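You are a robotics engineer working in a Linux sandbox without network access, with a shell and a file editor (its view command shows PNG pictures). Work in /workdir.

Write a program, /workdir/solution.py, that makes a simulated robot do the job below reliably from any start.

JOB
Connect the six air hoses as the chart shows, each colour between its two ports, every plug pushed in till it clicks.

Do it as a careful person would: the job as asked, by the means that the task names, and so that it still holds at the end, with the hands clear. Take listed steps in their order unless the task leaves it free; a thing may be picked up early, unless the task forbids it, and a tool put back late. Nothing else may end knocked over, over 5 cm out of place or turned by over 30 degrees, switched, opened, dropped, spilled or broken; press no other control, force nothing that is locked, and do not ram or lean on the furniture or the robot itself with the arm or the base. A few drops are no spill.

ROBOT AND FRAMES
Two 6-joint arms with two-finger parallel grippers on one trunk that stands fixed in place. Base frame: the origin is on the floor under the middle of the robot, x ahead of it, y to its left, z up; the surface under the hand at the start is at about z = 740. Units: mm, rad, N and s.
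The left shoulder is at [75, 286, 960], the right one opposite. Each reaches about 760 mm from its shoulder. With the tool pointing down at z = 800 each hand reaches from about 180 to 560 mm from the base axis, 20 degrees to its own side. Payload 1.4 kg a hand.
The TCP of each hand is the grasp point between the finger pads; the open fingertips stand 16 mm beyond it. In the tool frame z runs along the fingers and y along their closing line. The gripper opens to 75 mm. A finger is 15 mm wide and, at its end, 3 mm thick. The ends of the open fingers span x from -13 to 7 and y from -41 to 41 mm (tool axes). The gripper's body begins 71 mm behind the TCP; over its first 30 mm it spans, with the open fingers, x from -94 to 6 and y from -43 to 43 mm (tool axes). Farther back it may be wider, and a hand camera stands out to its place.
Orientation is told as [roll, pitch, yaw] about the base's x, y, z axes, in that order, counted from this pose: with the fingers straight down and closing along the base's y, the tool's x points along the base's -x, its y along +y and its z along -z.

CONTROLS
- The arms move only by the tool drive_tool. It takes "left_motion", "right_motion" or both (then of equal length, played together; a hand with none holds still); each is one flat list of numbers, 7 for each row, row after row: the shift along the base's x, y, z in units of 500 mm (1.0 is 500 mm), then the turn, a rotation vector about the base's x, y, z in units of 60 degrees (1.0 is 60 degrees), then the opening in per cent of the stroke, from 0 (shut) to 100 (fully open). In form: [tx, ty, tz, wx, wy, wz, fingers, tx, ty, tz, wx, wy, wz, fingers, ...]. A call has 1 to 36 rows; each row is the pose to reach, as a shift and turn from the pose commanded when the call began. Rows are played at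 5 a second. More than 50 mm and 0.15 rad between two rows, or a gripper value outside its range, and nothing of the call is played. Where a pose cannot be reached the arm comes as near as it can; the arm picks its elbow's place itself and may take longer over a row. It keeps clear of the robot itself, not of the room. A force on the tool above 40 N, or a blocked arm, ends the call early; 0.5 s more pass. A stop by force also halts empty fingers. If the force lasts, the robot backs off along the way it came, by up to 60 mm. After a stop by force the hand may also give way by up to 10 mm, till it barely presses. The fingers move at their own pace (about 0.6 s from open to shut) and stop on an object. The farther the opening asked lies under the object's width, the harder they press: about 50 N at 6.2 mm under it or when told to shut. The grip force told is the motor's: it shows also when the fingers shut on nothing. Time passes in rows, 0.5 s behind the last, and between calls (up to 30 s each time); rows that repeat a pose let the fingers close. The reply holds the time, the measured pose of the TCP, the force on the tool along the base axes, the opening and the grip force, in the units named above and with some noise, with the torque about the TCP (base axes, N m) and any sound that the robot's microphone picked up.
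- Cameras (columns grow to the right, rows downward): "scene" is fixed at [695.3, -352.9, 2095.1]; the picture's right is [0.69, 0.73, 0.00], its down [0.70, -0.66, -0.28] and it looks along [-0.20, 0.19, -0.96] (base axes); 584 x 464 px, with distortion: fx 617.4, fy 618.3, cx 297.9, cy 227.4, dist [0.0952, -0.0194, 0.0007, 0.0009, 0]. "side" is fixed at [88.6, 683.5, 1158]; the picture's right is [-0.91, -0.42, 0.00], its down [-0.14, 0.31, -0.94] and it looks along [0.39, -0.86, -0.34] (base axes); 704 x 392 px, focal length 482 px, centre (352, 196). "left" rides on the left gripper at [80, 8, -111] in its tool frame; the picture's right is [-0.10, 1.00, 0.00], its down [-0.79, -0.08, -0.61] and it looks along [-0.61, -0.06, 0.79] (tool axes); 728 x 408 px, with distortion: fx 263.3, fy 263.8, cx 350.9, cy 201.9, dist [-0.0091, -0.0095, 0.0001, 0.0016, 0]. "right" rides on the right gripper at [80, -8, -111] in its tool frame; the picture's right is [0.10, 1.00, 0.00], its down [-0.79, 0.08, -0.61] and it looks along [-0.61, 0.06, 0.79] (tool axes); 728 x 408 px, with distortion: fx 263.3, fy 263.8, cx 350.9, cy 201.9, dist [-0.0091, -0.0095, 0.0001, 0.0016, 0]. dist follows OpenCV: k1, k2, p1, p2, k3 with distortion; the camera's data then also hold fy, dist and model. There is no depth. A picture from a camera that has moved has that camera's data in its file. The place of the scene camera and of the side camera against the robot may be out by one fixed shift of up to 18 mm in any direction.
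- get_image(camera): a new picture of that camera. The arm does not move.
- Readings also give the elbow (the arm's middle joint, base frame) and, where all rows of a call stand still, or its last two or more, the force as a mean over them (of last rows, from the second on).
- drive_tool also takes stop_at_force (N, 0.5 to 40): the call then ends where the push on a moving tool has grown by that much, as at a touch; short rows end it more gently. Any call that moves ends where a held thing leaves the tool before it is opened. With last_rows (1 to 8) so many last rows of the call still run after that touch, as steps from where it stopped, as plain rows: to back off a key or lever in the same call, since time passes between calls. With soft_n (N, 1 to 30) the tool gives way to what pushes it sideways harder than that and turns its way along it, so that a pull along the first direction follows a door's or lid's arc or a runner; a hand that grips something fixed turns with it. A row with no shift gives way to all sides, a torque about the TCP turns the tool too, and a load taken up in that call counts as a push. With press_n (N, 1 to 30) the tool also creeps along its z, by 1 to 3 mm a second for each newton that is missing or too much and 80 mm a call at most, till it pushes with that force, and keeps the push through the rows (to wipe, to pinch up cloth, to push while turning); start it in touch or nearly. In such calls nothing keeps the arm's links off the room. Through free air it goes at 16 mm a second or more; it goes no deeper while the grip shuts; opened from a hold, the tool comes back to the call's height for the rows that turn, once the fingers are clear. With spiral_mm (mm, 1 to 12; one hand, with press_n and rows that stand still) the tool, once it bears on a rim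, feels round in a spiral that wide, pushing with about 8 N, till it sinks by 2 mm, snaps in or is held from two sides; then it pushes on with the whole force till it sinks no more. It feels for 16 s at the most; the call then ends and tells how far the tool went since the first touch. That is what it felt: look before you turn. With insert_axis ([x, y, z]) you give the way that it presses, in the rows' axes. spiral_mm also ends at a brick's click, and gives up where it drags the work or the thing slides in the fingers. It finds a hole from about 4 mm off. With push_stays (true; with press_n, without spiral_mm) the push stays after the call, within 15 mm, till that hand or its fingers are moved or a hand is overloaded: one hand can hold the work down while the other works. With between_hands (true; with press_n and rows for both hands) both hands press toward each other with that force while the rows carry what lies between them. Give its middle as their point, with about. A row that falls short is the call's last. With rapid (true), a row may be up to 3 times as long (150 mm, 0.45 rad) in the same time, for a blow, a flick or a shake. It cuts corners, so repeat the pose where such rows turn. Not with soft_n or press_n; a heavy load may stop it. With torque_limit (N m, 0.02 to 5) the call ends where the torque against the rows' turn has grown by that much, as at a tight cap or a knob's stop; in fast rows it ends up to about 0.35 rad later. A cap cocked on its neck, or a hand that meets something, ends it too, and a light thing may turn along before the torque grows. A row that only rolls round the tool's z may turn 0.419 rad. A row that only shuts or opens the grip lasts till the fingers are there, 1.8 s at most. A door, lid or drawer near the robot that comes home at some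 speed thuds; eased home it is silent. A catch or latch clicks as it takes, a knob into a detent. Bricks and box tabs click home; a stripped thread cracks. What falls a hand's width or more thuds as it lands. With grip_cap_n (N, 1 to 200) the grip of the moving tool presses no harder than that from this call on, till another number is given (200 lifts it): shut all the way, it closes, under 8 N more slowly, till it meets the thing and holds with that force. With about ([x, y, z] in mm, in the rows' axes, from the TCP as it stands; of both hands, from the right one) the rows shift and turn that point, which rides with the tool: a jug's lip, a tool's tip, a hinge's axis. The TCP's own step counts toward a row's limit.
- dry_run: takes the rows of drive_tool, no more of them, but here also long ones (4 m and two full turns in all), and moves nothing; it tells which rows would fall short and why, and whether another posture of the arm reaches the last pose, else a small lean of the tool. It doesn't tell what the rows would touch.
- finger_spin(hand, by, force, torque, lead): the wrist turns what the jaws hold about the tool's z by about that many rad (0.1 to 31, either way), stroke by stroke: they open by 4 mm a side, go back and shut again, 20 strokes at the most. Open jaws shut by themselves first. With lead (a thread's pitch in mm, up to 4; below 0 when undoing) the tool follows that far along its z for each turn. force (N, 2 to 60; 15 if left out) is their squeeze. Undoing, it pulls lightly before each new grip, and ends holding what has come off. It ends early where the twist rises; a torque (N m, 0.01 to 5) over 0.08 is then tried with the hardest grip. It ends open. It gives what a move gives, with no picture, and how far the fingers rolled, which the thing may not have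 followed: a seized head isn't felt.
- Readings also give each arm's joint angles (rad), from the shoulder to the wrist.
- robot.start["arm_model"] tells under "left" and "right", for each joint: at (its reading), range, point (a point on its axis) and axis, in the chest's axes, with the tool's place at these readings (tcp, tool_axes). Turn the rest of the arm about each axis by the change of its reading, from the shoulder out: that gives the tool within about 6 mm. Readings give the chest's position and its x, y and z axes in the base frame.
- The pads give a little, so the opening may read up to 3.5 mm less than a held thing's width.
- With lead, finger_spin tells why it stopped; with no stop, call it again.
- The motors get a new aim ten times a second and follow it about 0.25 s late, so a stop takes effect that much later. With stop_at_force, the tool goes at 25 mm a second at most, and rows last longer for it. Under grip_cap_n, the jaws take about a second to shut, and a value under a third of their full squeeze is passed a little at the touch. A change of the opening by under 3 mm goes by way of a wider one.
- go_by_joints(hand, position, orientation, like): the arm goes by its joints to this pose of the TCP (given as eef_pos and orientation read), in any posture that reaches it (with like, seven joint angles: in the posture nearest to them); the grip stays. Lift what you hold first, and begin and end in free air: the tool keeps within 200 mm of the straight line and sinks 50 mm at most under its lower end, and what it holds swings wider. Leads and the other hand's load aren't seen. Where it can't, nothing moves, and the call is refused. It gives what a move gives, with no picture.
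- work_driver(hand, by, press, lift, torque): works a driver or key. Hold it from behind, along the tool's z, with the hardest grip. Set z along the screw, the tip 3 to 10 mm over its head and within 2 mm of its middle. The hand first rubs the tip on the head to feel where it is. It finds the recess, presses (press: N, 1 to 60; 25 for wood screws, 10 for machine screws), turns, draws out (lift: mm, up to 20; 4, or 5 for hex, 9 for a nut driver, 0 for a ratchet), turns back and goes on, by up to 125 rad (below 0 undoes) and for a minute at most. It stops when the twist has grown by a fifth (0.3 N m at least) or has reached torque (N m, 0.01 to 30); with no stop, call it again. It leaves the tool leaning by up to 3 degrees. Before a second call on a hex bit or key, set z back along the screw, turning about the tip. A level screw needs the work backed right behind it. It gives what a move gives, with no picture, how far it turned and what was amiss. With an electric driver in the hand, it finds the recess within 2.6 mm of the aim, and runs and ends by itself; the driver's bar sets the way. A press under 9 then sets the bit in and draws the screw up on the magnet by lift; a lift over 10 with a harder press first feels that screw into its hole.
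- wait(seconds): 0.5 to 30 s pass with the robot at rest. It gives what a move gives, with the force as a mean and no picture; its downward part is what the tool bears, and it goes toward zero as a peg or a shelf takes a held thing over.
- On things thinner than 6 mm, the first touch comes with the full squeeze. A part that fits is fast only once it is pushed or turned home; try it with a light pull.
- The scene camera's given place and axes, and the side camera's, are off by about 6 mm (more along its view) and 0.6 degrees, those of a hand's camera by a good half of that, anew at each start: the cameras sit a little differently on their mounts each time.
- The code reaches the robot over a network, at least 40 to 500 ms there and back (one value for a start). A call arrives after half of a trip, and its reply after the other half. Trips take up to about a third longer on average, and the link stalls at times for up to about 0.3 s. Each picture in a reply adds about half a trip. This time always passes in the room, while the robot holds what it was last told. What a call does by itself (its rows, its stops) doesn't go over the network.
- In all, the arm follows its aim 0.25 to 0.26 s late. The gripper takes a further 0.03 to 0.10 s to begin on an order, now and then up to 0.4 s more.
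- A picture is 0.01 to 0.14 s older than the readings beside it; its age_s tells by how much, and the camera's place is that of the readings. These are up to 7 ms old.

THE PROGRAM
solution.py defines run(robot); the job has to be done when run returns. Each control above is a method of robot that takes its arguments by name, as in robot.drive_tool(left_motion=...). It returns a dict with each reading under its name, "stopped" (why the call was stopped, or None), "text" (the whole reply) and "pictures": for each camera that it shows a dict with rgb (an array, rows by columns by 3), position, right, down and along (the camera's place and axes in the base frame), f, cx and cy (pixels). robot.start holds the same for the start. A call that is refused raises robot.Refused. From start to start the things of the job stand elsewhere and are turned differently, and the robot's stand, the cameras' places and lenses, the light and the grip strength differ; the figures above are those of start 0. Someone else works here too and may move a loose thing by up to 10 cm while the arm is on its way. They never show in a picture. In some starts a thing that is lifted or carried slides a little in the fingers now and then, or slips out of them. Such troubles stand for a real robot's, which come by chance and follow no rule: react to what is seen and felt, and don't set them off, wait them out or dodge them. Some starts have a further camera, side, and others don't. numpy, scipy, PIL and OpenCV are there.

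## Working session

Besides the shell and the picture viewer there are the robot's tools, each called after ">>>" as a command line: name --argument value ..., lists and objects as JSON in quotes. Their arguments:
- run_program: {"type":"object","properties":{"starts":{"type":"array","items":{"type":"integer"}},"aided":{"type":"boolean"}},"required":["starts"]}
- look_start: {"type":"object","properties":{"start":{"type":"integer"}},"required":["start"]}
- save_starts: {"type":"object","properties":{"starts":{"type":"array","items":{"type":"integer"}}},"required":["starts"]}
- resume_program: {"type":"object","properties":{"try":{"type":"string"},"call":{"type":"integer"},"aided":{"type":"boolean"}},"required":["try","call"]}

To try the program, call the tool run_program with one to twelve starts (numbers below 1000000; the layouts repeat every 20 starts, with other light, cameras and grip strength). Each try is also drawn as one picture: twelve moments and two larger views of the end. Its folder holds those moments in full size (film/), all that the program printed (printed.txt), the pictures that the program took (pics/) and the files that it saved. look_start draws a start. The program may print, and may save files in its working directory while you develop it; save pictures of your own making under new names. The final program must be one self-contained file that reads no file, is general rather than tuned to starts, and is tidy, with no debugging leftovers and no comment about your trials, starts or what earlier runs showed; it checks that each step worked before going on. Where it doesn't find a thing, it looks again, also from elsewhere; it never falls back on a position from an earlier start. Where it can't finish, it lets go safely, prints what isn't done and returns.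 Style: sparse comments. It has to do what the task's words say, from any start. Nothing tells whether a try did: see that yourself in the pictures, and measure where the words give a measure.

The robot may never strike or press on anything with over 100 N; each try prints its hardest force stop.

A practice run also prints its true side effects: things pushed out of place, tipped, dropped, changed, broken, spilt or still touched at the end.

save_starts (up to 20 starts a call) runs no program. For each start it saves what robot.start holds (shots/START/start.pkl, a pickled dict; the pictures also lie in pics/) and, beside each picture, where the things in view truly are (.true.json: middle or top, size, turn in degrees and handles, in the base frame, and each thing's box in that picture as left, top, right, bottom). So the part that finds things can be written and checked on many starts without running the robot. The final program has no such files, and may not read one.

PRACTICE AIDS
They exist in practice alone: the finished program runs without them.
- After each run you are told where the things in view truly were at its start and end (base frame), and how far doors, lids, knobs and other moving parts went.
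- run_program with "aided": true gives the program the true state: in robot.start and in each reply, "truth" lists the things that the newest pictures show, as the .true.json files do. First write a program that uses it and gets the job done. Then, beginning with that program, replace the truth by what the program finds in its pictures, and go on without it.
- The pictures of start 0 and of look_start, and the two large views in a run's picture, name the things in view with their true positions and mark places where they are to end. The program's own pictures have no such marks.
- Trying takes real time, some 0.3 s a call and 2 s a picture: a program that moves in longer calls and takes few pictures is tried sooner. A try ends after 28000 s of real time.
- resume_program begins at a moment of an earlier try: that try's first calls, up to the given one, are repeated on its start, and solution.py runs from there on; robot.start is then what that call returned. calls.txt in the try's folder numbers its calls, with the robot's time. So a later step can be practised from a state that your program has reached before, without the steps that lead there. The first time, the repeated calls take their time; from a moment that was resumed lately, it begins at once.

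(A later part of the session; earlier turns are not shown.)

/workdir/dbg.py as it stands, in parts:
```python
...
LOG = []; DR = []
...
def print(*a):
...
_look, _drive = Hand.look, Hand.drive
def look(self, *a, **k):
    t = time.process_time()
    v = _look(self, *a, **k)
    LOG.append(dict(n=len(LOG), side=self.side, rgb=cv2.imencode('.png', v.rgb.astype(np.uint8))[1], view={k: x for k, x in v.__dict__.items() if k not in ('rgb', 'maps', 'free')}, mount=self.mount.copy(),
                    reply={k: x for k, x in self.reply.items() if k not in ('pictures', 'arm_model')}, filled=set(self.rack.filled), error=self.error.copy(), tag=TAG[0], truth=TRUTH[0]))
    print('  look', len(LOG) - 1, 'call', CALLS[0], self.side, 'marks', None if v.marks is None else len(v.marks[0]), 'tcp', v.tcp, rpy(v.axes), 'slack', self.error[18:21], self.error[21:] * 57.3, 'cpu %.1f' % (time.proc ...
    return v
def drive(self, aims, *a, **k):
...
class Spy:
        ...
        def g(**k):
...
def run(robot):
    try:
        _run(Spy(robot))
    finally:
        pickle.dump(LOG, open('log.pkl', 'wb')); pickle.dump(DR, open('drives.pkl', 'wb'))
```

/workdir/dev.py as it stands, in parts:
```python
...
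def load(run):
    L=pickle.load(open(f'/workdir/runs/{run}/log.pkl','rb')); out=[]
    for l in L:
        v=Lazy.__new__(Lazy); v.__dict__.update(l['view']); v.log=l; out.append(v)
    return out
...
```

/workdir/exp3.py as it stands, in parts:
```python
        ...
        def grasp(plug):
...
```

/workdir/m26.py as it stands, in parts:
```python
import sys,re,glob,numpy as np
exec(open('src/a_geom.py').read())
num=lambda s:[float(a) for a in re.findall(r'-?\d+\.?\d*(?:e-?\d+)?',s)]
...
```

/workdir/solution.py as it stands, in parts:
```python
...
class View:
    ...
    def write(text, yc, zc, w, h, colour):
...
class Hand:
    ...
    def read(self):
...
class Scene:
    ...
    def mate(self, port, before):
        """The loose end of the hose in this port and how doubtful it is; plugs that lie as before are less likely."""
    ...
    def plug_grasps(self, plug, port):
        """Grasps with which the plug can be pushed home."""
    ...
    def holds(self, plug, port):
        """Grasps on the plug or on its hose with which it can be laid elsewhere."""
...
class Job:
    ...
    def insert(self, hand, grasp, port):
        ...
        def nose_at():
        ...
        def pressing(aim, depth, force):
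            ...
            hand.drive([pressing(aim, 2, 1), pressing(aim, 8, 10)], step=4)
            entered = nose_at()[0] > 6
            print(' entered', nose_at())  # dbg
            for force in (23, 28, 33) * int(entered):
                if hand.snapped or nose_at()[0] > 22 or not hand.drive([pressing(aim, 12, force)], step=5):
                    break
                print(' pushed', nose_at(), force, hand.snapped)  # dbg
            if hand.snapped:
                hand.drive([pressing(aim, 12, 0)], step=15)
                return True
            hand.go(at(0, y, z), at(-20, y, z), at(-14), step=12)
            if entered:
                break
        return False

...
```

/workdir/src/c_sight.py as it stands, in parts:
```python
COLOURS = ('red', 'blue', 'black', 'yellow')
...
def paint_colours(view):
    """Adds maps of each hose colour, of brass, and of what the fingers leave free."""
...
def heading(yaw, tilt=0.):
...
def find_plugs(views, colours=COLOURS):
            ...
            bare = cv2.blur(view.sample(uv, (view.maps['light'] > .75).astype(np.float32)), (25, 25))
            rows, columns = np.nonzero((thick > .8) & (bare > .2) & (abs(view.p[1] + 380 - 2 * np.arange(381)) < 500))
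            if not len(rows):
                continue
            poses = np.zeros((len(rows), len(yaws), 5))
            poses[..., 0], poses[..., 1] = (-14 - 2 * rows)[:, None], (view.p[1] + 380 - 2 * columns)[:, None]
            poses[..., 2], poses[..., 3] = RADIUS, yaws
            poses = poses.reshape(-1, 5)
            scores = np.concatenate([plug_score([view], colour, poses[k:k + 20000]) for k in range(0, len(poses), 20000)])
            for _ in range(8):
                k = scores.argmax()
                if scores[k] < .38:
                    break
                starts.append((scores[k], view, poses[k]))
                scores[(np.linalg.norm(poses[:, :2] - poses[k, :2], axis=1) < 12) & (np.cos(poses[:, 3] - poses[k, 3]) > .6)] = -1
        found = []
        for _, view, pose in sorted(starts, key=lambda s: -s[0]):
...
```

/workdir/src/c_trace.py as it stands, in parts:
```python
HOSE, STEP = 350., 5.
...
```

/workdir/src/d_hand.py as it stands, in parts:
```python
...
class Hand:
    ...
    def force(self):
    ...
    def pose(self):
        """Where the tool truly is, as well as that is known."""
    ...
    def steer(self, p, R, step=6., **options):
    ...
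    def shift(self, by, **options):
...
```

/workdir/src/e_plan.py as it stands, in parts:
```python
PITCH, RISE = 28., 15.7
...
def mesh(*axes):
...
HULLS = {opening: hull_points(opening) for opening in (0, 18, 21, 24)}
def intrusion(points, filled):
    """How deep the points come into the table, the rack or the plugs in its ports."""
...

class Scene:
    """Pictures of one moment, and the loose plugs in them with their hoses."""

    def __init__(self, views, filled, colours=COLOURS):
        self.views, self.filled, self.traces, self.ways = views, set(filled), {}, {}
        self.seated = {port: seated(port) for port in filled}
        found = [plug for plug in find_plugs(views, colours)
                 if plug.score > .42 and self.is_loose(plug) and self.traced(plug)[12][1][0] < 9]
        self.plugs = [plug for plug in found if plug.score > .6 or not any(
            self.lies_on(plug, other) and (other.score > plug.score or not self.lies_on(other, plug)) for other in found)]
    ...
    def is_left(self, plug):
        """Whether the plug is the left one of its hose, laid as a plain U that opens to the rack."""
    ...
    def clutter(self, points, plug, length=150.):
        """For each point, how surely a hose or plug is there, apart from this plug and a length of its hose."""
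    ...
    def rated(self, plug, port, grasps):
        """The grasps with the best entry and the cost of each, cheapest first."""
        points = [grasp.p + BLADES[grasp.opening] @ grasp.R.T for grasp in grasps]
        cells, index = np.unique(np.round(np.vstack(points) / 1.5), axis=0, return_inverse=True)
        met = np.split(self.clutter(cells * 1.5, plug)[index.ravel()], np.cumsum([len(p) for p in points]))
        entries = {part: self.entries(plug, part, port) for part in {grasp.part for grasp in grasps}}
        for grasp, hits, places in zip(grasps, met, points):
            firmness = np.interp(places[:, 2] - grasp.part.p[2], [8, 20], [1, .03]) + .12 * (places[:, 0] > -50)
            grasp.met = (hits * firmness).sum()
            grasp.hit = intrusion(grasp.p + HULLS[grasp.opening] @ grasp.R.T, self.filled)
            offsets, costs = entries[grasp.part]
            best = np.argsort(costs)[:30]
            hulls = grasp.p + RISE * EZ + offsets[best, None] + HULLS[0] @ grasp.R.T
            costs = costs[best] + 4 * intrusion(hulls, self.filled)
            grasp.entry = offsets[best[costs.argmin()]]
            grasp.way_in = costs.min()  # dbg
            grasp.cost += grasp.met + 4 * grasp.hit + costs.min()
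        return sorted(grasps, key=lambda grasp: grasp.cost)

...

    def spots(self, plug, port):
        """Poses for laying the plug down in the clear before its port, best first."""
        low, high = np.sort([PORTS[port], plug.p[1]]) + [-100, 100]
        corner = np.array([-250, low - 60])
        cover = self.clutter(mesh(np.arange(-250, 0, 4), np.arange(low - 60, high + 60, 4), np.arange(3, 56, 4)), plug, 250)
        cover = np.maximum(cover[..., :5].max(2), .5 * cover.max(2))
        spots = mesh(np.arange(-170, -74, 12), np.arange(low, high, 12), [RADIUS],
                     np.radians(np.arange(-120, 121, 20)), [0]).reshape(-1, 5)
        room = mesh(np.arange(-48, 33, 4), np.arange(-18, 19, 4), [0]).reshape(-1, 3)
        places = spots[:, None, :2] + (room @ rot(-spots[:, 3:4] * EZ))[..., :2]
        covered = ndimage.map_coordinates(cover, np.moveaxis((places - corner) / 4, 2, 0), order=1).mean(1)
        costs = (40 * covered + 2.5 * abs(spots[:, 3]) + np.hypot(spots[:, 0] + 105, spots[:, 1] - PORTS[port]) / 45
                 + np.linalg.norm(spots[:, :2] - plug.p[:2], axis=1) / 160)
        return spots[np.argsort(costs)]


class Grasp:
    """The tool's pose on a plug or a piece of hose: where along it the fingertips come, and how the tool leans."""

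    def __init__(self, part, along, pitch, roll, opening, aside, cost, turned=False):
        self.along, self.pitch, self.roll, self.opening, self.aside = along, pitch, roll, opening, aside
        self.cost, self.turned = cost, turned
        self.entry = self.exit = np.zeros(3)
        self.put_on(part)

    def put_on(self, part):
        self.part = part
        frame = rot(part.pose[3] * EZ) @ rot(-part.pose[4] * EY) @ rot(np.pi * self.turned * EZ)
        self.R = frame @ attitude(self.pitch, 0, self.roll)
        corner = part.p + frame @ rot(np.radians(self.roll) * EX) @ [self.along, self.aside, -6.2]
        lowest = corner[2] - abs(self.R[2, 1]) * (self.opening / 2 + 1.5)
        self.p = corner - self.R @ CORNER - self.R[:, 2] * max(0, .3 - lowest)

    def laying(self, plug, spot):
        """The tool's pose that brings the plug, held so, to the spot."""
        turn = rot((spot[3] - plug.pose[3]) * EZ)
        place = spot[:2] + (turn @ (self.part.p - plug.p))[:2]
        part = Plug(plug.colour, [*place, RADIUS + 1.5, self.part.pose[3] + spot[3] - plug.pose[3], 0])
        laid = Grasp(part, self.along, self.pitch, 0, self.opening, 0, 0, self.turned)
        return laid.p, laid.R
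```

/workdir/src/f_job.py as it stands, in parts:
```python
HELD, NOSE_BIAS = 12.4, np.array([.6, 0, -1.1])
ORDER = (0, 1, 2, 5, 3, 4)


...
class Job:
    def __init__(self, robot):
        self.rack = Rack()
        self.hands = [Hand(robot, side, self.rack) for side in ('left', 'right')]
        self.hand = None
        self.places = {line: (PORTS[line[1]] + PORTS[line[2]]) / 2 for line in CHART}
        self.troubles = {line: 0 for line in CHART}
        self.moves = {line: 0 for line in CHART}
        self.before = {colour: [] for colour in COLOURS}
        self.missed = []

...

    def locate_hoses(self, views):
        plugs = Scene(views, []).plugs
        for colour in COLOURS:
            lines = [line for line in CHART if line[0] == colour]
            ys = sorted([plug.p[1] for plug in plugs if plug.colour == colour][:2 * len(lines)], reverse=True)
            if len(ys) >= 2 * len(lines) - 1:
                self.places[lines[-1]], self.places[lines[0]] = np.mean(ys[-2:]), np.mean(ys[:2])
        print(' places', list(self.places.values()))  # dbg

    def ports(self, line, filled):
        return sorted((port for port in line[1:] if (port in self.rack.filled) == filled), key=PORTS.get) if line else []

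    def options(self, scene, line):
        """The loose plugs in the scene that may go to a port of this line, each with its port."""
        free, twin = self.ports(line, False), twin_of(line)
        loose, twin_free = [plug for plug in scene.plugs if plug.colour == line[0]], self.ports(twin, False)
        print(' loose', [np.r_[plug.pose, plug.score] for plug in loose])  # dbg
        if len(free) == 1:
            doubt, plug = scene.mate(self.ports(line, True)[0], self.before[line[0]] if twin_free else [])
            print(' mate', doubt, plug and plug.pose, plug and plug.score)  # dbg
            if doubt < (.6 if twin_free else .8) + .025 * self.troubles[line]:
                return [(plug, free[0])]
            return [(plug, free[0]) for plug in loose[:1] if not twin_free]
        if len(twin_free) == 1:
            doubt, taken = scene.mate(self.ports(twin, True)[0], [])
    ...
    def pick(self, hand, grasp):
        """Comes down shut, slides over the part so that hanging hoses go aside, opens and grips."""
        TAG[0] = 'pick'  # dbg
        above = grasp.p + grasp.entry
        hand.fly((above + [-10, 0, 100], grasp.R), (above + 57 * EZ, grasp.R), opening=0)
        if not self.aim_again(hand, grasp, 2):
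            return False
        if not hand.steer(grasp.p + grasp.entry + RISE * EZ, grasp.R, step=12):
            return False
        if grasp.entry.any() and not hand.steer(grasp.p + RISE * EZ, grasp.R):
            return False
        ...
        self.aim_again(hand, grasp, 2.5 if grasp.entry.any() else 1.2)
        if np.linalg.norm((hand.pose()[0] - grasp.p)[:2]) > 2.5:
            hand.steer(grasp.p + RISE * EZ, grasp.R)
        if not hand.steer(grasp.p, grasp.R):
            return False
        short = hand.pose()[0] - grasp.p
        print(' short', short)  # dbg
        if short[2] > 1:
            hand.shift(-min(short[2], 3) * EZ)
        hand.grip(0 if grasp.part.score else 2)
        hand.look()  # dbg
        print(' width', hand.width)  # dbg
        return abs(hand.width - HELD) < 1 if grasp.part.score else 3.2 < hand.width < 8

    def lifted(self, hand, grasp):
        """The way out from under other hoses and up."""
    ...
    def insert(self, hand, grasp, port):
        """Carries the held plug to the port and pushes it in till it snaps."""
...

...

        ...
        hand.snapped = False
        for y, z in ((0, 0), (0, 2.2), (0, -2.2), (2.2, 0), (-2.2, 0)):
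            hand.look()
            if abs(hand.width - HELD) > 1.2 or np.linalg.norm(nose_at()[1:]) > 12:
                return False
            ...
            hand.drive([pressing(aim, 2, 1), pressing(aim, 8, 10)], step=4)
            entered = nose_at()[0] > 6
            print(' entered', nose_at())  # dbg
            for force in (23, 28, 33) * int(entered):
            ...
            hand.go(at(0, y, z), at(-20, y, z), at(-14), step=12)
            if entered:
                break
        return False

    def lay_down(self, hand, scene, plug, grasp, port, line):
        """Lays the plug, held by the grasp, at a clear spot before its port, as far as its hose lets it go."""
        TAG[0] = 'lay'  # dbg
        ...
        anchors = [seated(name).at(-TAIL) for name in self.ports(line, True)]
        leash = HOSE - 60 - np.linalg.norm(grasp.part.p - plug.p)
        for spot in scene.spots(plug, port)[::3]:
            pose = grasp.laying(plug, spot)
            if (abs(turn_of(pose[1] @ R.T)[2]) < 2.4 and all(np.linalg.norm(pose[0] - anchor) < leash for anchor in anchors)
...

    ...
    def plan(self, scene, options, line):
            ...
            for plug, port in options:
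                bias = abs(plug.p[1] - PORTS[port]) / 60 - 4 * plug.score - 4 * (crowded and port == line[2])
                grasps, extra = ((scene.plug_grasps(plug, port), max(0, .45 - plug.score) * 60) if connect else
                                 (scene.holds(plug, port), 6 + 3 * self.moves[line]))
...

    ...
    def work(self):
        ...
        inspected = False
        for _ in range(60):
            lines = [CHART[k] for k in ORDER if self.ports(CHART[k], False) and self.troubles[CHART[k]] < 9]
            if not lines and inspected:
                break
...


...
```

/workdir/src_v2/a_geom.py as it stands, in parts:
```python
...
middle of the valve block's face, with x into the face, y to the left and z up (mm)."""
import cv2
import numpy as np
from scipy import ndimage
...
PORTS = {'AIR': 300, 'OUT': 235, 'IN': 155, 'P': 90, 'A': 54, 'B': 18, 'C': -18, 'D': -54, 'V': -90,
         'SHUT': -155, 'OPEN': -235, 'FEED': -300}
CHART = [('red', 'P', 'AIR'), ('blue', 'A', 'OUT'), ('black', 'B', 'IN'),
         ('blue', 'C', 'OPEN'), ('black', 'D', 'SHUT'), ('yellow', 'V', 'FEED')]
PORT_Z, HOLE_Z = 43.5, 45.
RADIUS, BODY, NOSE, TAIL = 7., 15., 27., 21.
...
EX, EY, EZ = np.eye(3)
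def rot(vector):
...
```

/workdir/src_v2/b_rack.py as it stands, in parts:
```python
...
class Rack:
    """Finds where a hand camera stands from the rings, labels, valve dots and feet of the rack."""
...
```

```bash
cd /workdir && cp -r src src_v3 && cat src/*.py dbg.py > solution.py && python - <<'E'
s=open('solution.py').read()
old="""                hand.drive([pressing(aim, 12, 0)], step=15)
                return True
"""
new="""                def tell(tag):
                    v = hand.look()
                    c = [t['centre'] for t in TRUTH[0] if 'plug' in t['name'] and abs(t['centre'][2]-785)<6]
                    print('T', tag, nose_at(), hand.force, c, hand.snapped, hand.popped)
                    hand.snapped = hand.popped = False
                tell('snap')
                hand.drive([pressing(aim, 12, 0)], step=15); tell('relax')
                for pull in (8, 13, 17, 21, 25, 29, 33):
                    hand.drive([pressing(aim, 12, -pull)], step=6); tell('pull %d' % pull)
                    hand.drive([pressing(aim, 12, 0)], step=15); tell('relax')
                    if pull > 10:
                        hand.drive([pressing(aim, 12, 22)], step=8); tell('push')
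                        hand.drive([pressing(aim, 12, 0)], step=15); tell('relax')
                raise SystemError('test over')
"""
assert old in s; open('solution.py','w').write(s.replace(old,new))
E
```

```text
(no output)
```

>>> run_program --starts '[20,21]' --aided true

```text
start 20: the program crashed; ended at 136 s after 109 calls; force stops 0; side effects: air red hose0 b is still touched; picture: runs/010_start20/film.png
truly, at the start (base frame, mm): red air hose middle [322.0, 211.0, 744.0]; red hose plug middle [418.0, 152.0, 747.0], turned -104.0 degrees; red hose plug middle [434.0, 220.0, 747.0], turned -104.0 degrees; blue air hose middle [301.0, 8.0, 745.0]; blue hose plug middle [398.0, -40.0, 759.0], turned -95.0 degrees; blue hose plug middle [415.0, 42.0, 747.0], turned -89.0 degrees; black air hose middle [391.0, -68.0, 749.0]; black hose plug middle [484.0, -34.0, 749.0], turned 96.0 degrees; black hose plug middle [471.0, -1.0, 747.0], turned 141.0 degrees; blue air hose middle [359.0, -74.0, 747.0]; blue hose plug middle [463.0, -109.0, 747.0], turned -127.0 degrees; blue hose plug middle [432.0, -156.0, 747.0], turned -120.0 degrees; black air hose middle [293.0, -281.0, 744.0]; black hose plug middle [393.0, -232.0, 747.0], turned -80.0 degrees; black hose plug middle [402.0, -285.0, 747.0], turned -75.0 degrees; yellow air hose middle [282.0, -355.0, 745.0]
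truly, at the end (base frame, mm): red air hose middle [412.0, 176.0, 752.0]; red hose plug middle [489.0, 89.0, 747.0], turned -118.0 degrees; red hose plug middle [532.0, 200.0, 782.0], turned -90.0 degrees; blue air hose middle [301.0, 8.0, 745.0]; blue hose plug middle [398.0, -40.0, 759.0], turned -95.0 degrees; blue hose plug middle [415.0, 42.0, 747.0], turned -89.0 degrees; black air hose middle [391.0, -68.0, 749.0]; black hose plug middle [484.0, -34.0, 749.0], turned 96.0 degrees; black hose plug middle [471.0, -1.0, 747.0], turned 141.0 degrees; blue air hose middle [359.0, -74.0, 747.0]; blue hose plug middle [463.0, -109.0, 747.0], turned -127.0 degrees; blue hose plug middle [432.0, -156.0, 747.0], turned -120.0 degrees; black air hose middle [293.0, -281.0, 744.0]; black hose plug middle [393.0, -232.0, 747.0], turned -80.0 degrees; black hose plug middle [402.0, -285.0, 747.0], turned -75.0 degrees; yellow air hose middle [282.0, -355.0, 745.0]
3.7  0.7  0.8] [[534.0, 200.0, 785.0]] False False
T pull 17 [10.74  0.6  -0.7 ] [ 0.9  1.7 16.4] [[534.0, 200.0, 784.0]] False False
T relax [11.03  0.26 -1.03] [-4.9  0.9  0.4] [[534.0, 200.0, 784.0]] False False
T push [11.    0.19 -1.  ] [-19.    0.8   3.5] [[534.0, 200.0, 785.0]] False False
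T relax [10.83  0.52 -0.69] [ 1.8 -1.5  4.1] [[534.0, 200.0, 784.0]] False False
T pull 21 [10.04  0.7  -1.96] [ 1.3  2.7 19.7] [[534.0, 200.0, 783.0]] False False
T relax [10.72 -0.24 -2.76] [-2.5  0.5 -2.4] [[534.0, 200.0, 784.0]] False False
T push [10.66 -0.01 -2.79] [-15.7  -0.6   2.3] [[534.0, 200.0, 784.0]] False False
T relax [10.21  0.31 -2.51] [ 3.6 -0.8  1. ] [[534.0, 200.0, 784.0]] False False
T pull 25 [ 9.99  0.33 -3.51] [ 3.2  2.3 24.6] [[533.0, 200.0, 783.0]] False False
T relax [ 9.97  0.38 -3.66] [ 3.9 -1.4 -1.6] [[533.0, 200.0, 783.0]] False False
T push [10.46  0.25 -3.49] [-12.6   0.3  -0.6] [[533.0, 200.0, 783.0]] False False
T relax [ 9.97  0.51 -3.34] [ 5.9 -1.6 -2.7] [[533.0, 200.0, 783.0]] False False
T pull 29 [ 9.89  0.26 -5.54] [ 2.   3.2 26.1] [[533.0, 200.0, 782.0]] False False
T relax [ 9.85  0.23 -4.96] [ 2.3  0.2 -5.1] [[533.0, 200.0, 782.0]] False False
T push [ 9.65  0.12 -4.89] [-17.3   1.6  -0.5] [[533.0, 200.0, 783.0]] False False
T relax [ 9.41  0.55 -4.38] [ 7.6 -1.4 -5.5] [[533.0, 200.0, 782.0]] False False
T pull 33 [ 9.92  0.26 -6.88] [-0.3  2.9 33.3] [[533.0, 200.0, 781.0]] False False
T relax [ 9.15  0.55 -5.74] [ 4.8 -1.2 -4.5] [[532.0, 200.0, 782.0]] False False
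T push [ 9.06  0.24 -5.7 ] [-18.6   0.   -2.1] [[532.0, 200.0, 782.0]] False False
T relax [ 8.93  0.45 -5.49] [ 4.2 -0.5 -2.5] [[532.0, 200.0, 782.0]] False False
Traceback (most recent call last):
  File "solution.py", line 1360, in run
    _run(Spy(robot))
    ~~~~^^^^^^^^^^^^
  File "solution.py", line 1312, in run
    job.work()
    ~~~~~~~~^^
  File "solution.py", line 1307, in work
    self.troubles[line] += not self.advance(line)
                               ~~~~~~~~~~~~^^^^^^
  File "solution.py", line 1272, in advance
    if held and connect and self.insert(hand, grasp, port):
                            ~~~~~~~~~~~^^^^^^^^^^^^^^^^^^^
  File "solution.py", line 1201, in insert
    raise SystemError('test over')
SystemError: test over

start 21: the program crashed; ended at 151 s after 109 calls; force stops 0; side effects: air red hose0 b is still touched; picture: runs/010_start21/film.png
truly, at the start (base frame, mm): red air hose middle [393.0, 273.0, 744.0]; red hose plug middle [497.0, 231.0, 747.0], turned -94.0 degrees; red hose plug middle [502.0, 301.0, 747.0], turned -94.0 degrees; blue air hose middle [304.0, 109.0, 744.0]; blue hose plug middle [415.0, 89.0, 747.0], turned -82.0 degrees; blue hose plug middle [405.0, 159.0, 747.0], turned -82.0 degrees; black air hose middle [348.0, -68.0, 744.0]; black hose plug middle [455.0, -82.0, 747.0], turned -80.0 degrees; black hose plug middle [453.0, -38.0, 747.0], turned -91.0 degrees; blue air hose middle [400.0, -24.0, 749.0]; blue hose plug middle [488.0, -72.0, 747.0], turned 74.0 degrees; blue hose plug middle [461.0, -106.0, 759.0], turned 26.0 degrees; black air hose middle [344.0, -232.0, 746.0]; black hose plug middle [439.0, -174.0, 747.0], turned -76.0 degrees; black hose plug middle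 [454.0, -228.0, 748.0], turned -71.0 degrees; yellow air hose middle [409.0, -284.0, 750.0]
truly, at the end (base frame, mm): red air hose middle [425.0, 227.0, 752.0]; red hose plug middle [528.0, 205.0, 747.0], turned -83.0 degrees; red hose plug middle [532.0, 250.0, 782.0], turned -90.0 degrees; blue air hose middle [304.0, 109.0, 744.0]; blue hose plug middle [415.0, 89.0, 747.0], turned -82.0 degrees; blue hose plug middle [405.0, 159.0, 747.0], turned -82.0 degrees; black air hose middle [348.0, -68.0, 744.0]; black hose plug middle [455.0, -82.0, 747.0], turned -80.0 degrees; black hose plug middle [453.0, -38.0, 747.0], turned -91.0 degrees; blue air hose middle [400.0, -24.0, 749.0]; blue hose plug middle [488.0, -72.0, 747.0], turned 74.0 degrees; blue hose plug middle [461.0, -106.0, 759.0], turned 26.0 degrees; black air hose middle [344.0, -232.0, 746.0]; black hose plug middle [439.0, -174.0, 747.0], turned -76.0 degrees; black hose plug middle [454.0, -228.0, 748.0], turned -71.0 degrees; yellow air hose middle [409.0, -284.0, 750.0]
1.2 -1.   3.5] [[534.0, 250.0, 785.0]] False False
T pull 17 [10.15  0.88 -0.48] [-1.1  1.  18.2] [[534.0, 250.0, 784.0]] False False
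T relax [10.92  0.27 -0.63] [-2.3 -0.7 -0.6] [[534.0, 250.0, 784.0]] False False
T push [11.3   0.2  -1.09] [-21.6  -0.3   3. ] [[534.0, 250.0, 785.0]] False False
T relax [10.32  0.38 -0.12] [ 1.4 -1.4  2.8] [[534.0, 250.0, 784.0]] False False
T pull 21 [ 9.79  0.73 -2.29] [ 1.4  0.4 20.9] [[533.0, 250.0, 783.0]] False False
T relax [10.79 -0.03 -2.72] [ 0.2 -0.4 -2.6] [[533.0, 250.0, 783.0]] False False
T push [10.77 -0.01 -2.91] [-13.9  -0.9   0. ] [[533.0, 250.0, 783.0]] False False
T relax [10.26  0.29 -2.45] [ 4.7 -0.1 -1.1] [[533.0, 250.0, 783.0]] False False
T pull 25 [ 9.49  0.9  -3.69] [ 0.4 -1.2 22.8] [[533.0, 250.0, 782.0]] False False
T relax [10.08  0.44 -3.81] [-0.4  0.2 -6.2] [[533.0, 250.0, 782.0]] False False
T push [10.57  0.18 -3.43] [-10.9  -0.4   1.6] [[533.0, 250.0, 783.0]] False False
T relax [10.04  0.74 -3.39] [ 4.6 -0.5 -1.9] [[533.0, 250.0, 783.0]] False False
T pull 29 [ 9.91  0.61 -4.64] [ 2.8  0.4 27.8] [[533.0, 250.0, 782.0]] False False
T relax [10.16  0.31 -4.35] [ 4.7 -0.7 -2.1] [[533.0, 250.0, 782.0]] False False
T push [10.06  0.21 -4.46] [-13.3  -0.3   0.5] [[533.0, 250.0, 783.0]] False False
T relax [ 9.37  0.68 -4.24] [ 0.4  0.7 -4.8] [[533.0, 250.0, 782.0]] False False
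T pull 33 [10.43  0.33 -7.21] [-1.1  0.6 35.4] [[533.0, 250.0, 781.0]] False False
T relax [ 9.27  0.52 -5.86] [-0.7 -0.6 -6. ] [[532.0, 250.0, 782.0]] False False
T push [ 9.43  0.56 -5.53] [-19.    0.1  -0.9] [[532.0, 250.0, 782.0]] False False
T relax [ 8.72  0.82 -4.75] [ 8.  -0.4 -6.6] [[532.0, 250.0, 782.0]] False False
Traceback (most recent call last):
  File "solution.py", line 1360, in run
    _run(Spy(robot))
    ~~~~^^^^^^^^^^^^
  File "solution.py", line 1312, in run
    job.work()
    ~~~~~~~~^^
  File "solution.py", line 1307, in work
    self.troubles[line] += not self.advance(line)
                               ~~~~~~~~~~~~^^^^^^
  File "solution.py", line 1272, in advance
    if held and connect and self.insert(hand, grasp, port):
                            ~~~~~~~~~~~^^^^^^^^^^^^^^^^^^^
  File "solution.py", line 1201, in insert
    raise SystemError('test over')
SystemError: test over
```

```bash
cd /workdir && python - <<'E'
import re
def sub(f,old,new,n=1):
    s=open('src/'+f).read(); assert s.count(old)>=1,(f,old); open('src/'+f,'w').write(s.replace(old,new) if n==0 else s.replace(old,new,n))
sub('a_geom.py',"import cv2\n","from itertools import permutations\n\nimport cv2\n")
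sub('a_geom.py',"PORT_Z, HOLE_Z =","PARTNER = {port: other for _, *ports in CHART for port, other in permutations(ports)}\nPORT_Z, HOLE_Z =")
sub('c_sight.py',"poses[k:k + 20000]) for k in range(0, len(poses), 20000)])","poses[k:k + 2000]) for k in range(0, len(poses), 2000)])")
sub('e_plan.py','''class Scene:
''','''def rest_pose(port, x, y):
    """How the loose end of a hose in this port settles when let go at (x, y): the bow springs open."""
    way = np.sign(PORTS[PARTNER[port]] - PORTS[port])
    aside = np.maximum((y - PORTS[port]) * way, np.interp(-x, [25, 42, 62, 90, 130, 170], [50, 88, 113, 128, 148, 160]))
    yaw = way * np.radians(.2 * aside - .36 * x - 20)
    return np.stack(np.broadcast_arrays(x, PORTS[port] + way * aside, RADIUS, yaw, 0), -1)


def landing(plug, port):
    """Where the other end of a loose hose is drawn to when this plug goes into the port."""
    way = np.sign(PORTS[PARTNER[port]] - PORTS[port])
    x, y, _ = plug.p + 60 * way * heading(plug.pose[3] + np.pi / 2)
    return rest_pose(port, min(-25, x * np.clip(.3 + .0045 * way * (y - PORTS[port]), .3, 1)), y)


def nearness(poses, points, reach):
    """For plugs at the poses, how near each point is to where the fingers would take them; at most 1."""
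    grip = (poses[..., :3] - 8 * heading(poses[..., 3]))[..., None, :2]
    return np.exp(-(np.linalg.norm(grip - points[:, :2], axis=-1) / reach) ** 2)


def hindrance(poses, line):
    """How much the line's hose, once connected, is in the way of plugs at the poses. It is stiff near its ports."""
    a, b = PORTS[line[1]], PORTS[line[2]]
    middle, size = np.array([-36, (a + b) / 2]), np.array([195 - .36 * abs(a - b), abs(a - b) / 2])
    bow = np.vstack([[-15, a], middle + size * heading(np.linspace(.5, 1.5, 31) * np.pi)[:, :2], [-15, b]])
    enclosed = np.linalg.norm((poses[..., :2] - middle) / size, axis=-1) < 1
    return (nearness(poses, bow, 26) * np.interp(bow[:, 0], [-110, -50], [2.5, 8])).max(-1) + enclosed


class Scene:
''')
sub('e_plan.py','''            firmness = np.interp(places[:, 2] - grasp.part.p[2], [8, 20], [1, .03]) + .12 * (places[:, 0] > -50)
            grasp.met = (hits * firmness).sum()
            grasp.hit = intrusion(grasp.p + HULLS[grasp.opening] @ grasp.R.T, self.filled)
''','''            firmness = (np.interp(places[:, 2] - grasp.part.p[2], [8, 20], [1, .03])
                        + np.interp(places[:, 0], [-95, -50], [0, .15]))
            grasp.met = (hits * firmness).sum()
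            grasp.hit = intrusion(grasp.p + np.vstack([HULLS[grasp.opening], HULLS[0]]) @ grasp.R.T, self.filled)
''')
sub('e_plan.py',"grasp.met + 4 * grasp.hit + costs.min()","grasp.met + 7 * grasp.hit + costs.min()")
s=open('src/e_plan.py').read()
a=s.index("    def spots(self"); b=s.index("class Grasp:")
s=s[:a]+'''    def spots(self, plug, port, behind):
        """Poses for laying the plug down in the clear before its port, held so far behind it; best first."""
        low, high = np.sort([PORTS[port], plug.p[1]]) + [-100, 100]
        corner = np.array([-250, low - 60])
        cover = self.clutter(mesh(np.arange(-250, 0, 4), np.arange(low - 60, high + 60, 4), np.arange(3, 56, 4)), plug, 250)
        cover = np.maximum(cover[..., :5].max(2), .5 * cover.max(2))
        xs, ys = np.arange(-170, -62, 12), np.arange(low, high, 12)
        if PARTNER[port] in self.filled:
            spots = rest_pose(PARTNER[port], xs[:, None], ys).reshape(-1, 5)
        else:
            spots = mesh(xs, ys, [RADIUS], np.radians(np.arange(-90, 91, 30)), [0]).reshape(-1, 5)
        room = mesh(np.arange(-40 - behind, 33, 4), np.arange(-18, 19, 4), [0]).reshape(-1, 3)
        places = spots[:, None, :2] + (room @ rot(-spots[:, 3:4] * EZ))[..., :2]
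        covered = ndimage.map_coordinates(cover, np.moveaxis((places - corner) / 4, 2, 0), order=1)
        costs = (40 * np.average(covered, 1, np.interp(room[:, 0], [-50, -25], [.4, 1])) + 1.5 * abs(spots[:, 3])
                 + np.hypot(spots[:, 0] + 105, spots[:, 1] - PORTS[port]) / 60
                 + np.linalg.norm(spots[:, :2] - plug.p[:2], axis=1) / 160 + self.hindered(spots))
        return spots[np.argsort(costs)]

    def hindered(self, poses):
        return sum(hindrance(poses, line) for line in CHART if self.filled >= set(line[1:]))


'''+s[b:]
open('src/e_plan.py','w').write(s)

sub('f_job.py',"ORDER = (0, 1, 2, 5, 3, 4)\n","")
sub('f_job.py',"        self.hand = None\n","        self.hand = None\n        self.order = CHART\n")
s=open('src/f_job.py').read()
a=s.index("    def locate_hoses"); b=s.index("    def ports(self")
s=s[:a]+'''    def locate_hoses(self, views):
        """Notes where each hose lies, and the order in which they get least in each other's way."""
        scene = Scene(views, [])
        plugs = {}
        for colour in COLOURS:
            lines = [line for line in CHART if line[0] == colour]
            found = sorted([plug for plug in scene.plugs if plug.colour == colour][:2 * len(lines)], key=lambda p: -p.p[1])
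            if len(found) >= 2 * len(lines) - 1:
                plugs[lines[-1]], plugs[lines[0]] = found[-2:], found[:2]
        ways = {line: np.vstack([[plug.p, *scene.way(plug)[:40, :3]] for plug in plugs[line]]) for line in plugs}
        costs = {line: [] for line in CHART}
        for line in plugs:
            self.places[line] = np.mean([plug.p[1] for plug in plugs[line]])
            for plug in plugs[line]:
                poses = np.array([plug.pose, landing(plug, self.ports(line, False)[int(scene.is_left(plug))])])
                costs[line].append({other: (hindrance(poses, other).sum(),
                                            nearness(poses, ways[other], 16).max(1) @ [5, 3] if other in ways else 0)
                                    for other in CHART if other != line})
        self.order = min(permutations(CHART), key=lambda order: sum(
            min((sum(option[other][other in order[k:]] for other in option) for option in costs[line]), default=0)
            for k, line in enumerate(order)))
        print(' places', list(self.places.values()), [line[1] for line in self.order])  # dbg

'''+s[b:]
open('src/f_job.py','w').write(s)
sub('f_job.py','''        if np.linalg.norm((hand.pose()[0] - grasp.p)[:2]) > 2.5:
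            hand.steer(grasp.p + RISE * EZ, grasp.R)
        if not hand.steer(grasp.p, grasp.R):
            return False
        short = hand.pose()[0] - grasp.p
        print(' short', short)  # dbg
        if short[2] > 1:
            hand.shift(-min(short[2], 3) * EZ)
        hand.grip(0 if grasp.part.score else 2)
''','''        if np.linalg.norm((hand.pose()[0] - grasp.p)[:2]) > 2.5:
            hand.steer(grasp.p + RISE * EZ, grasp.R)
        print(' beside', hand.pose()[0] - grasp.p)  # dbg
        if np.linalg.norm((hand.pose()[0] - grasp.p)[:2]) > 5 or not hand.steer(grasp.p, grasp.R):
            return False
        short = hand.pose()[0] - grasp.p
        print(' short', short, hand.force)  # dbg
        if np.linalg.norm(short) > 6:
            return False
        if short[2] > 1 and hand.force[2] < 10:
            hand.shift(-min(short[2], 3) * EZ)
        if not hand.grip(0 if grasp.part.score else 2):
            hand.grip(hand.opening)
''')
sub('f_job.py','''        for y, z in ((0, 0), (0, 2.2), (0, -2.2), (2.2, 0), (-2.2, 0)):
            hand.look()
''','''        tries, depths = [(0, 0), (0, 2.2), (0, -2.2), (2.2, 0), (-2.2, 0), (0, 5.5)], {}
        while tries:
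            y, z = tries.pop(0)
            hand.look()
''')
sub('f_job.py','''            entered = nose_at()[0] > 6
''','''            depths[y, z] = nose_at()[0]
            in_hole = min(6.6, min(depths.values()) + 3.8)
            entered = depths[y, z] > in_hole
''')
sub('f_job.py','''            if entered:
                break
        return False
''','''            if entered:
                break
            if max(depths.values()) > in_hole:
                tries.insert(0, max(depths, key=depths.get))
        return False
''')
sub('f_job.py','''        leash = HOSE - 60 - np.linalg.norm(grasp.part.p - plug.p)
        for spot in scene.spots(plug, port)[::3]:
''','''        behind = np.linalg.norm(grasp.part.p - plug.p)
        leash = HOSE - 60 - behind
        for spot in scene.spots(plug, port, behind)[:400]:
''')
sub('f_job.py','''                bias = abs(plug.p[1] - PORTS[port]) / 60 - 4 * plug.score - 4 * (crowded and port == line[2])
''','''                bias = abs(plug.p[1] - PORTS[port]) / 120 - 4 * plug.score - 4 * (crowded and port == line[2])
                if not self.ports(line, True):
                    bias += scene.hindered(landing(plug, port))
''')
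sub('f_job.py','''            lines = [CHART[k] for k in ORDER if self.ports(CHART[k], False) and self.troubles[CHART[k]] < 9]
''','''            lines = [line for line in self.order if self.ports(line, False) and self.troubles[line] < 14]
''')
sub('f_job.py',"for _ in range(60):","for _ in range(80):")
d=open('dbg.py').read()
d=d.replace("    LOG.append(dict(n=len(LOG),","    keep(dict(n=len(LOG),").replace("def look(self","_log = open('log.pkl', 'wb')\ndef keep(d): pickle.dump(d, _log); _log.flush(); LOG.append(0)\ndef look(self")
d=d.replace("pickle.dump(LOG, open('log.pkl', 'wb')); pickle.dump(DR, open('drives.pkl', 'wb'))","import resource; print(' rss', resource.getrusage(0).ru_maxrss // 1024, 'cpu', time.process_time())")
d=re.sub(r"    DR.append.*\n","",d).replace("> 1300","> 1600")
open('dbg.py','w').write(d)
d=open('dev.py').read()
d=d.replace("    L=pickle.load(open(f'/workdir/runs/{run}/log.pkl','rb')); out=[]\n","""    f=open(f'/workdir/runs/{run}/log.pkl','rb'); L=[]; out=[]
    try:
        while True: L.append(pickle.load(f))
    except Exception: pass
    if isinstance(L[0],list): L=L[0]
""")
open('dev.py','w').write(d)
E
cat > m28.py <<'E'
from dev import *
import resource
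TAG=['']
for run in sys.argv[1:]:
    V=load(run); W=[paint_colours(v) for v in V if v.log['tag']=='survey' or v.log['tag']=='' and 0][:0]
    S=[i for i,v in enumerate(V) if v.log['tag']=='survey']
    # first survey of each hand
    r=[i for i in S if V[i].log['side']=='right'][:4]; l=[i for i in S if V[i].log['side']=='left'][:12]
    k=[j for j in range(len(l)-1) if V[l[j]].log['reply']['left_gripper_width']<1]
    l=[i for i in l if V[i].width<1 and abs(V[i].axes[2,2])>.99][:4]
    W=[paint_colours(V[i]) for i in r+l]
    job=Job.__new__(Job); job.rack=Rack(); job.places={line:0 for line in CHART}; t=time.process_time()
    print(run,end=''); job.locate_hoses([v for v in W if v.placed]); 
print(time.process_time()-t,resource.getrusage(0).ru_maxrss//1024)
E
python m28.py 009_start{20,21,22,23,30,33,35,36,37} 007_start{6,7,8,9,11,14} 2>&1 | sed 's/np.float64//g; s/\(\.[0-9]\)[0-9]*/\1/g'
```

```text
009_start20 places [(286.7), (100.8), (80.6), (-30.6), (-159.0), (-302.6)] ['D', 'C', 'A', 'B', 'P', 'V']
009_start21 places [(315.9), (173.8), (-55.9), (-36.8), (-151.8), (-331.2)] ['C', 'A', 'B', 'P', 'D', 'V']
009_start22 places [(194.2), (244.1), (94.9), (-40.5), (-154.0), (-320.2)] ['D', 'C', 'B', 'P', 'A', 'V']
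009_start23 places [(321.8), (168.3), (63.8), (-85.1), (-191.4), (-331.5)] ['A', 'B', 'C', 'P', 'D', 'V']
009_start30 places [(283.3), (171.2), (56.6), (-52.7), (-127.2), (-352.0)] ['A', 'B', 'C', 'P', 'D', 'V']
009_start33 places [(321.1), (201.4), (73.9), (-49.9), (-176.9), (-340.9)] ['D', 'C', 'B', 'A', 'P', 'V']
009_start35 places [(301.8), (178.4), (47.5), (19.2), (-197.2), (-341.0)] ['D', 'V', 'C', 'B', 'A', 'P']
009_start36 places [(225.0), (192.9), (81.9), (-81.0), (-201.0), (-311.7)] ['B', 'D', 'C', 'A', 'P', 'V']
009_start37 places [(337.7), (199.5), (47.7), (-57.3), (-160.2), (-322.8)] ['A', 'B', 'C', 'P', 'D', 'V']
007_start6 places [(340.6), (158.2), (45.8), (-29.0), (-194.5), (-312.2)] ['C', 'B', 'D', 'A', 'P', 'V']
007_start7 places [(274.0), (222.5), (69.7), (-42.3), (-196.3), (-314.5)] ['D', 'C', 'B', 'A', 'P', 'V']
007_start8 places [(229.1), (125.1), (97.3), (-61.3), (-182.4), (-330.8)] ['C', 'D', 'B', 'A', 'P', 'V']
007_start9 places [(302.4), (179.7), (54.5), (-66.4), (-188.0), (-338.8)] ['A', 'B', 'C', 'P', 'D', 'V']
007_start11 places [(316.7), (227.0), (70.1), (-115.0), (-117.3), (-226.4)] ['B', 'C', 'V', 'D', 'A', 'P']
007_start14 places [(288.7), (167.1), (42.6), (-101.0), (-178.8), (-224.7)] ['A', 'B', 'P', 'D', 'V', 'C']
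13.6 2637
```

```bash
cd /workdir && cat src/*.py dbg.py > solution.py && python -c "
import ast;ast.parse(open('solution.py').read())" && cat > m29.py <<'E'
from dev import *
import resource
TAG=['']
V=load('009_start23'); W=[paint_colours(V[i]) for i in (138,139,140,141)]
sc=Scene(W,V[138].log['filled'],['black']); d,p=sc.mate('D',[]); print(d,p.pose)
print([(round(g.cost,1),g.hit) for g in sc.plug_grasps(p,'SHUT')[:3]],[(round(g.cost,1),g.part.pose) for g in sc.holds(p,'SHUT')[:2]])
t=time.process_time(); print(sc.spots(p,'SHUT',40)[:5],time.process_time()-t)
print(resource.getrusage(0).ru_maxrss//1024)
E
python m29.py
```

```text
0.24071061907175384 [ -26.66 -271.27    7.     -0.63    0.  ]
[(np.float64(12.8), np.float64(1.2384062106541014)), (np.float64(13.2), np.float64(1.3914918038728097)), (np.float64(14.5), np.float64(1.5393377999894895))] [(np.float64(5.1), array([-111.41, -215.86,    7.  ,   -0.66,    0.  ])), (np.float64(5.3), array([-103.32, -221.74,    7.  ,   -0.66,    0.  ]))]
[[ -74.   -179.27    7.     -0.55    0.  ]
 [ -74.   -173.43    7.     -0.53    0.  ]
 [ -74.   -173.43    7.     -0.53    0.  ]
 [ -74.   -173.43    7.     -0.53    0.  ]
 [ -74.   -173.43    7.     -0.53    0.  ]] 0.03701072000000005
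290
```

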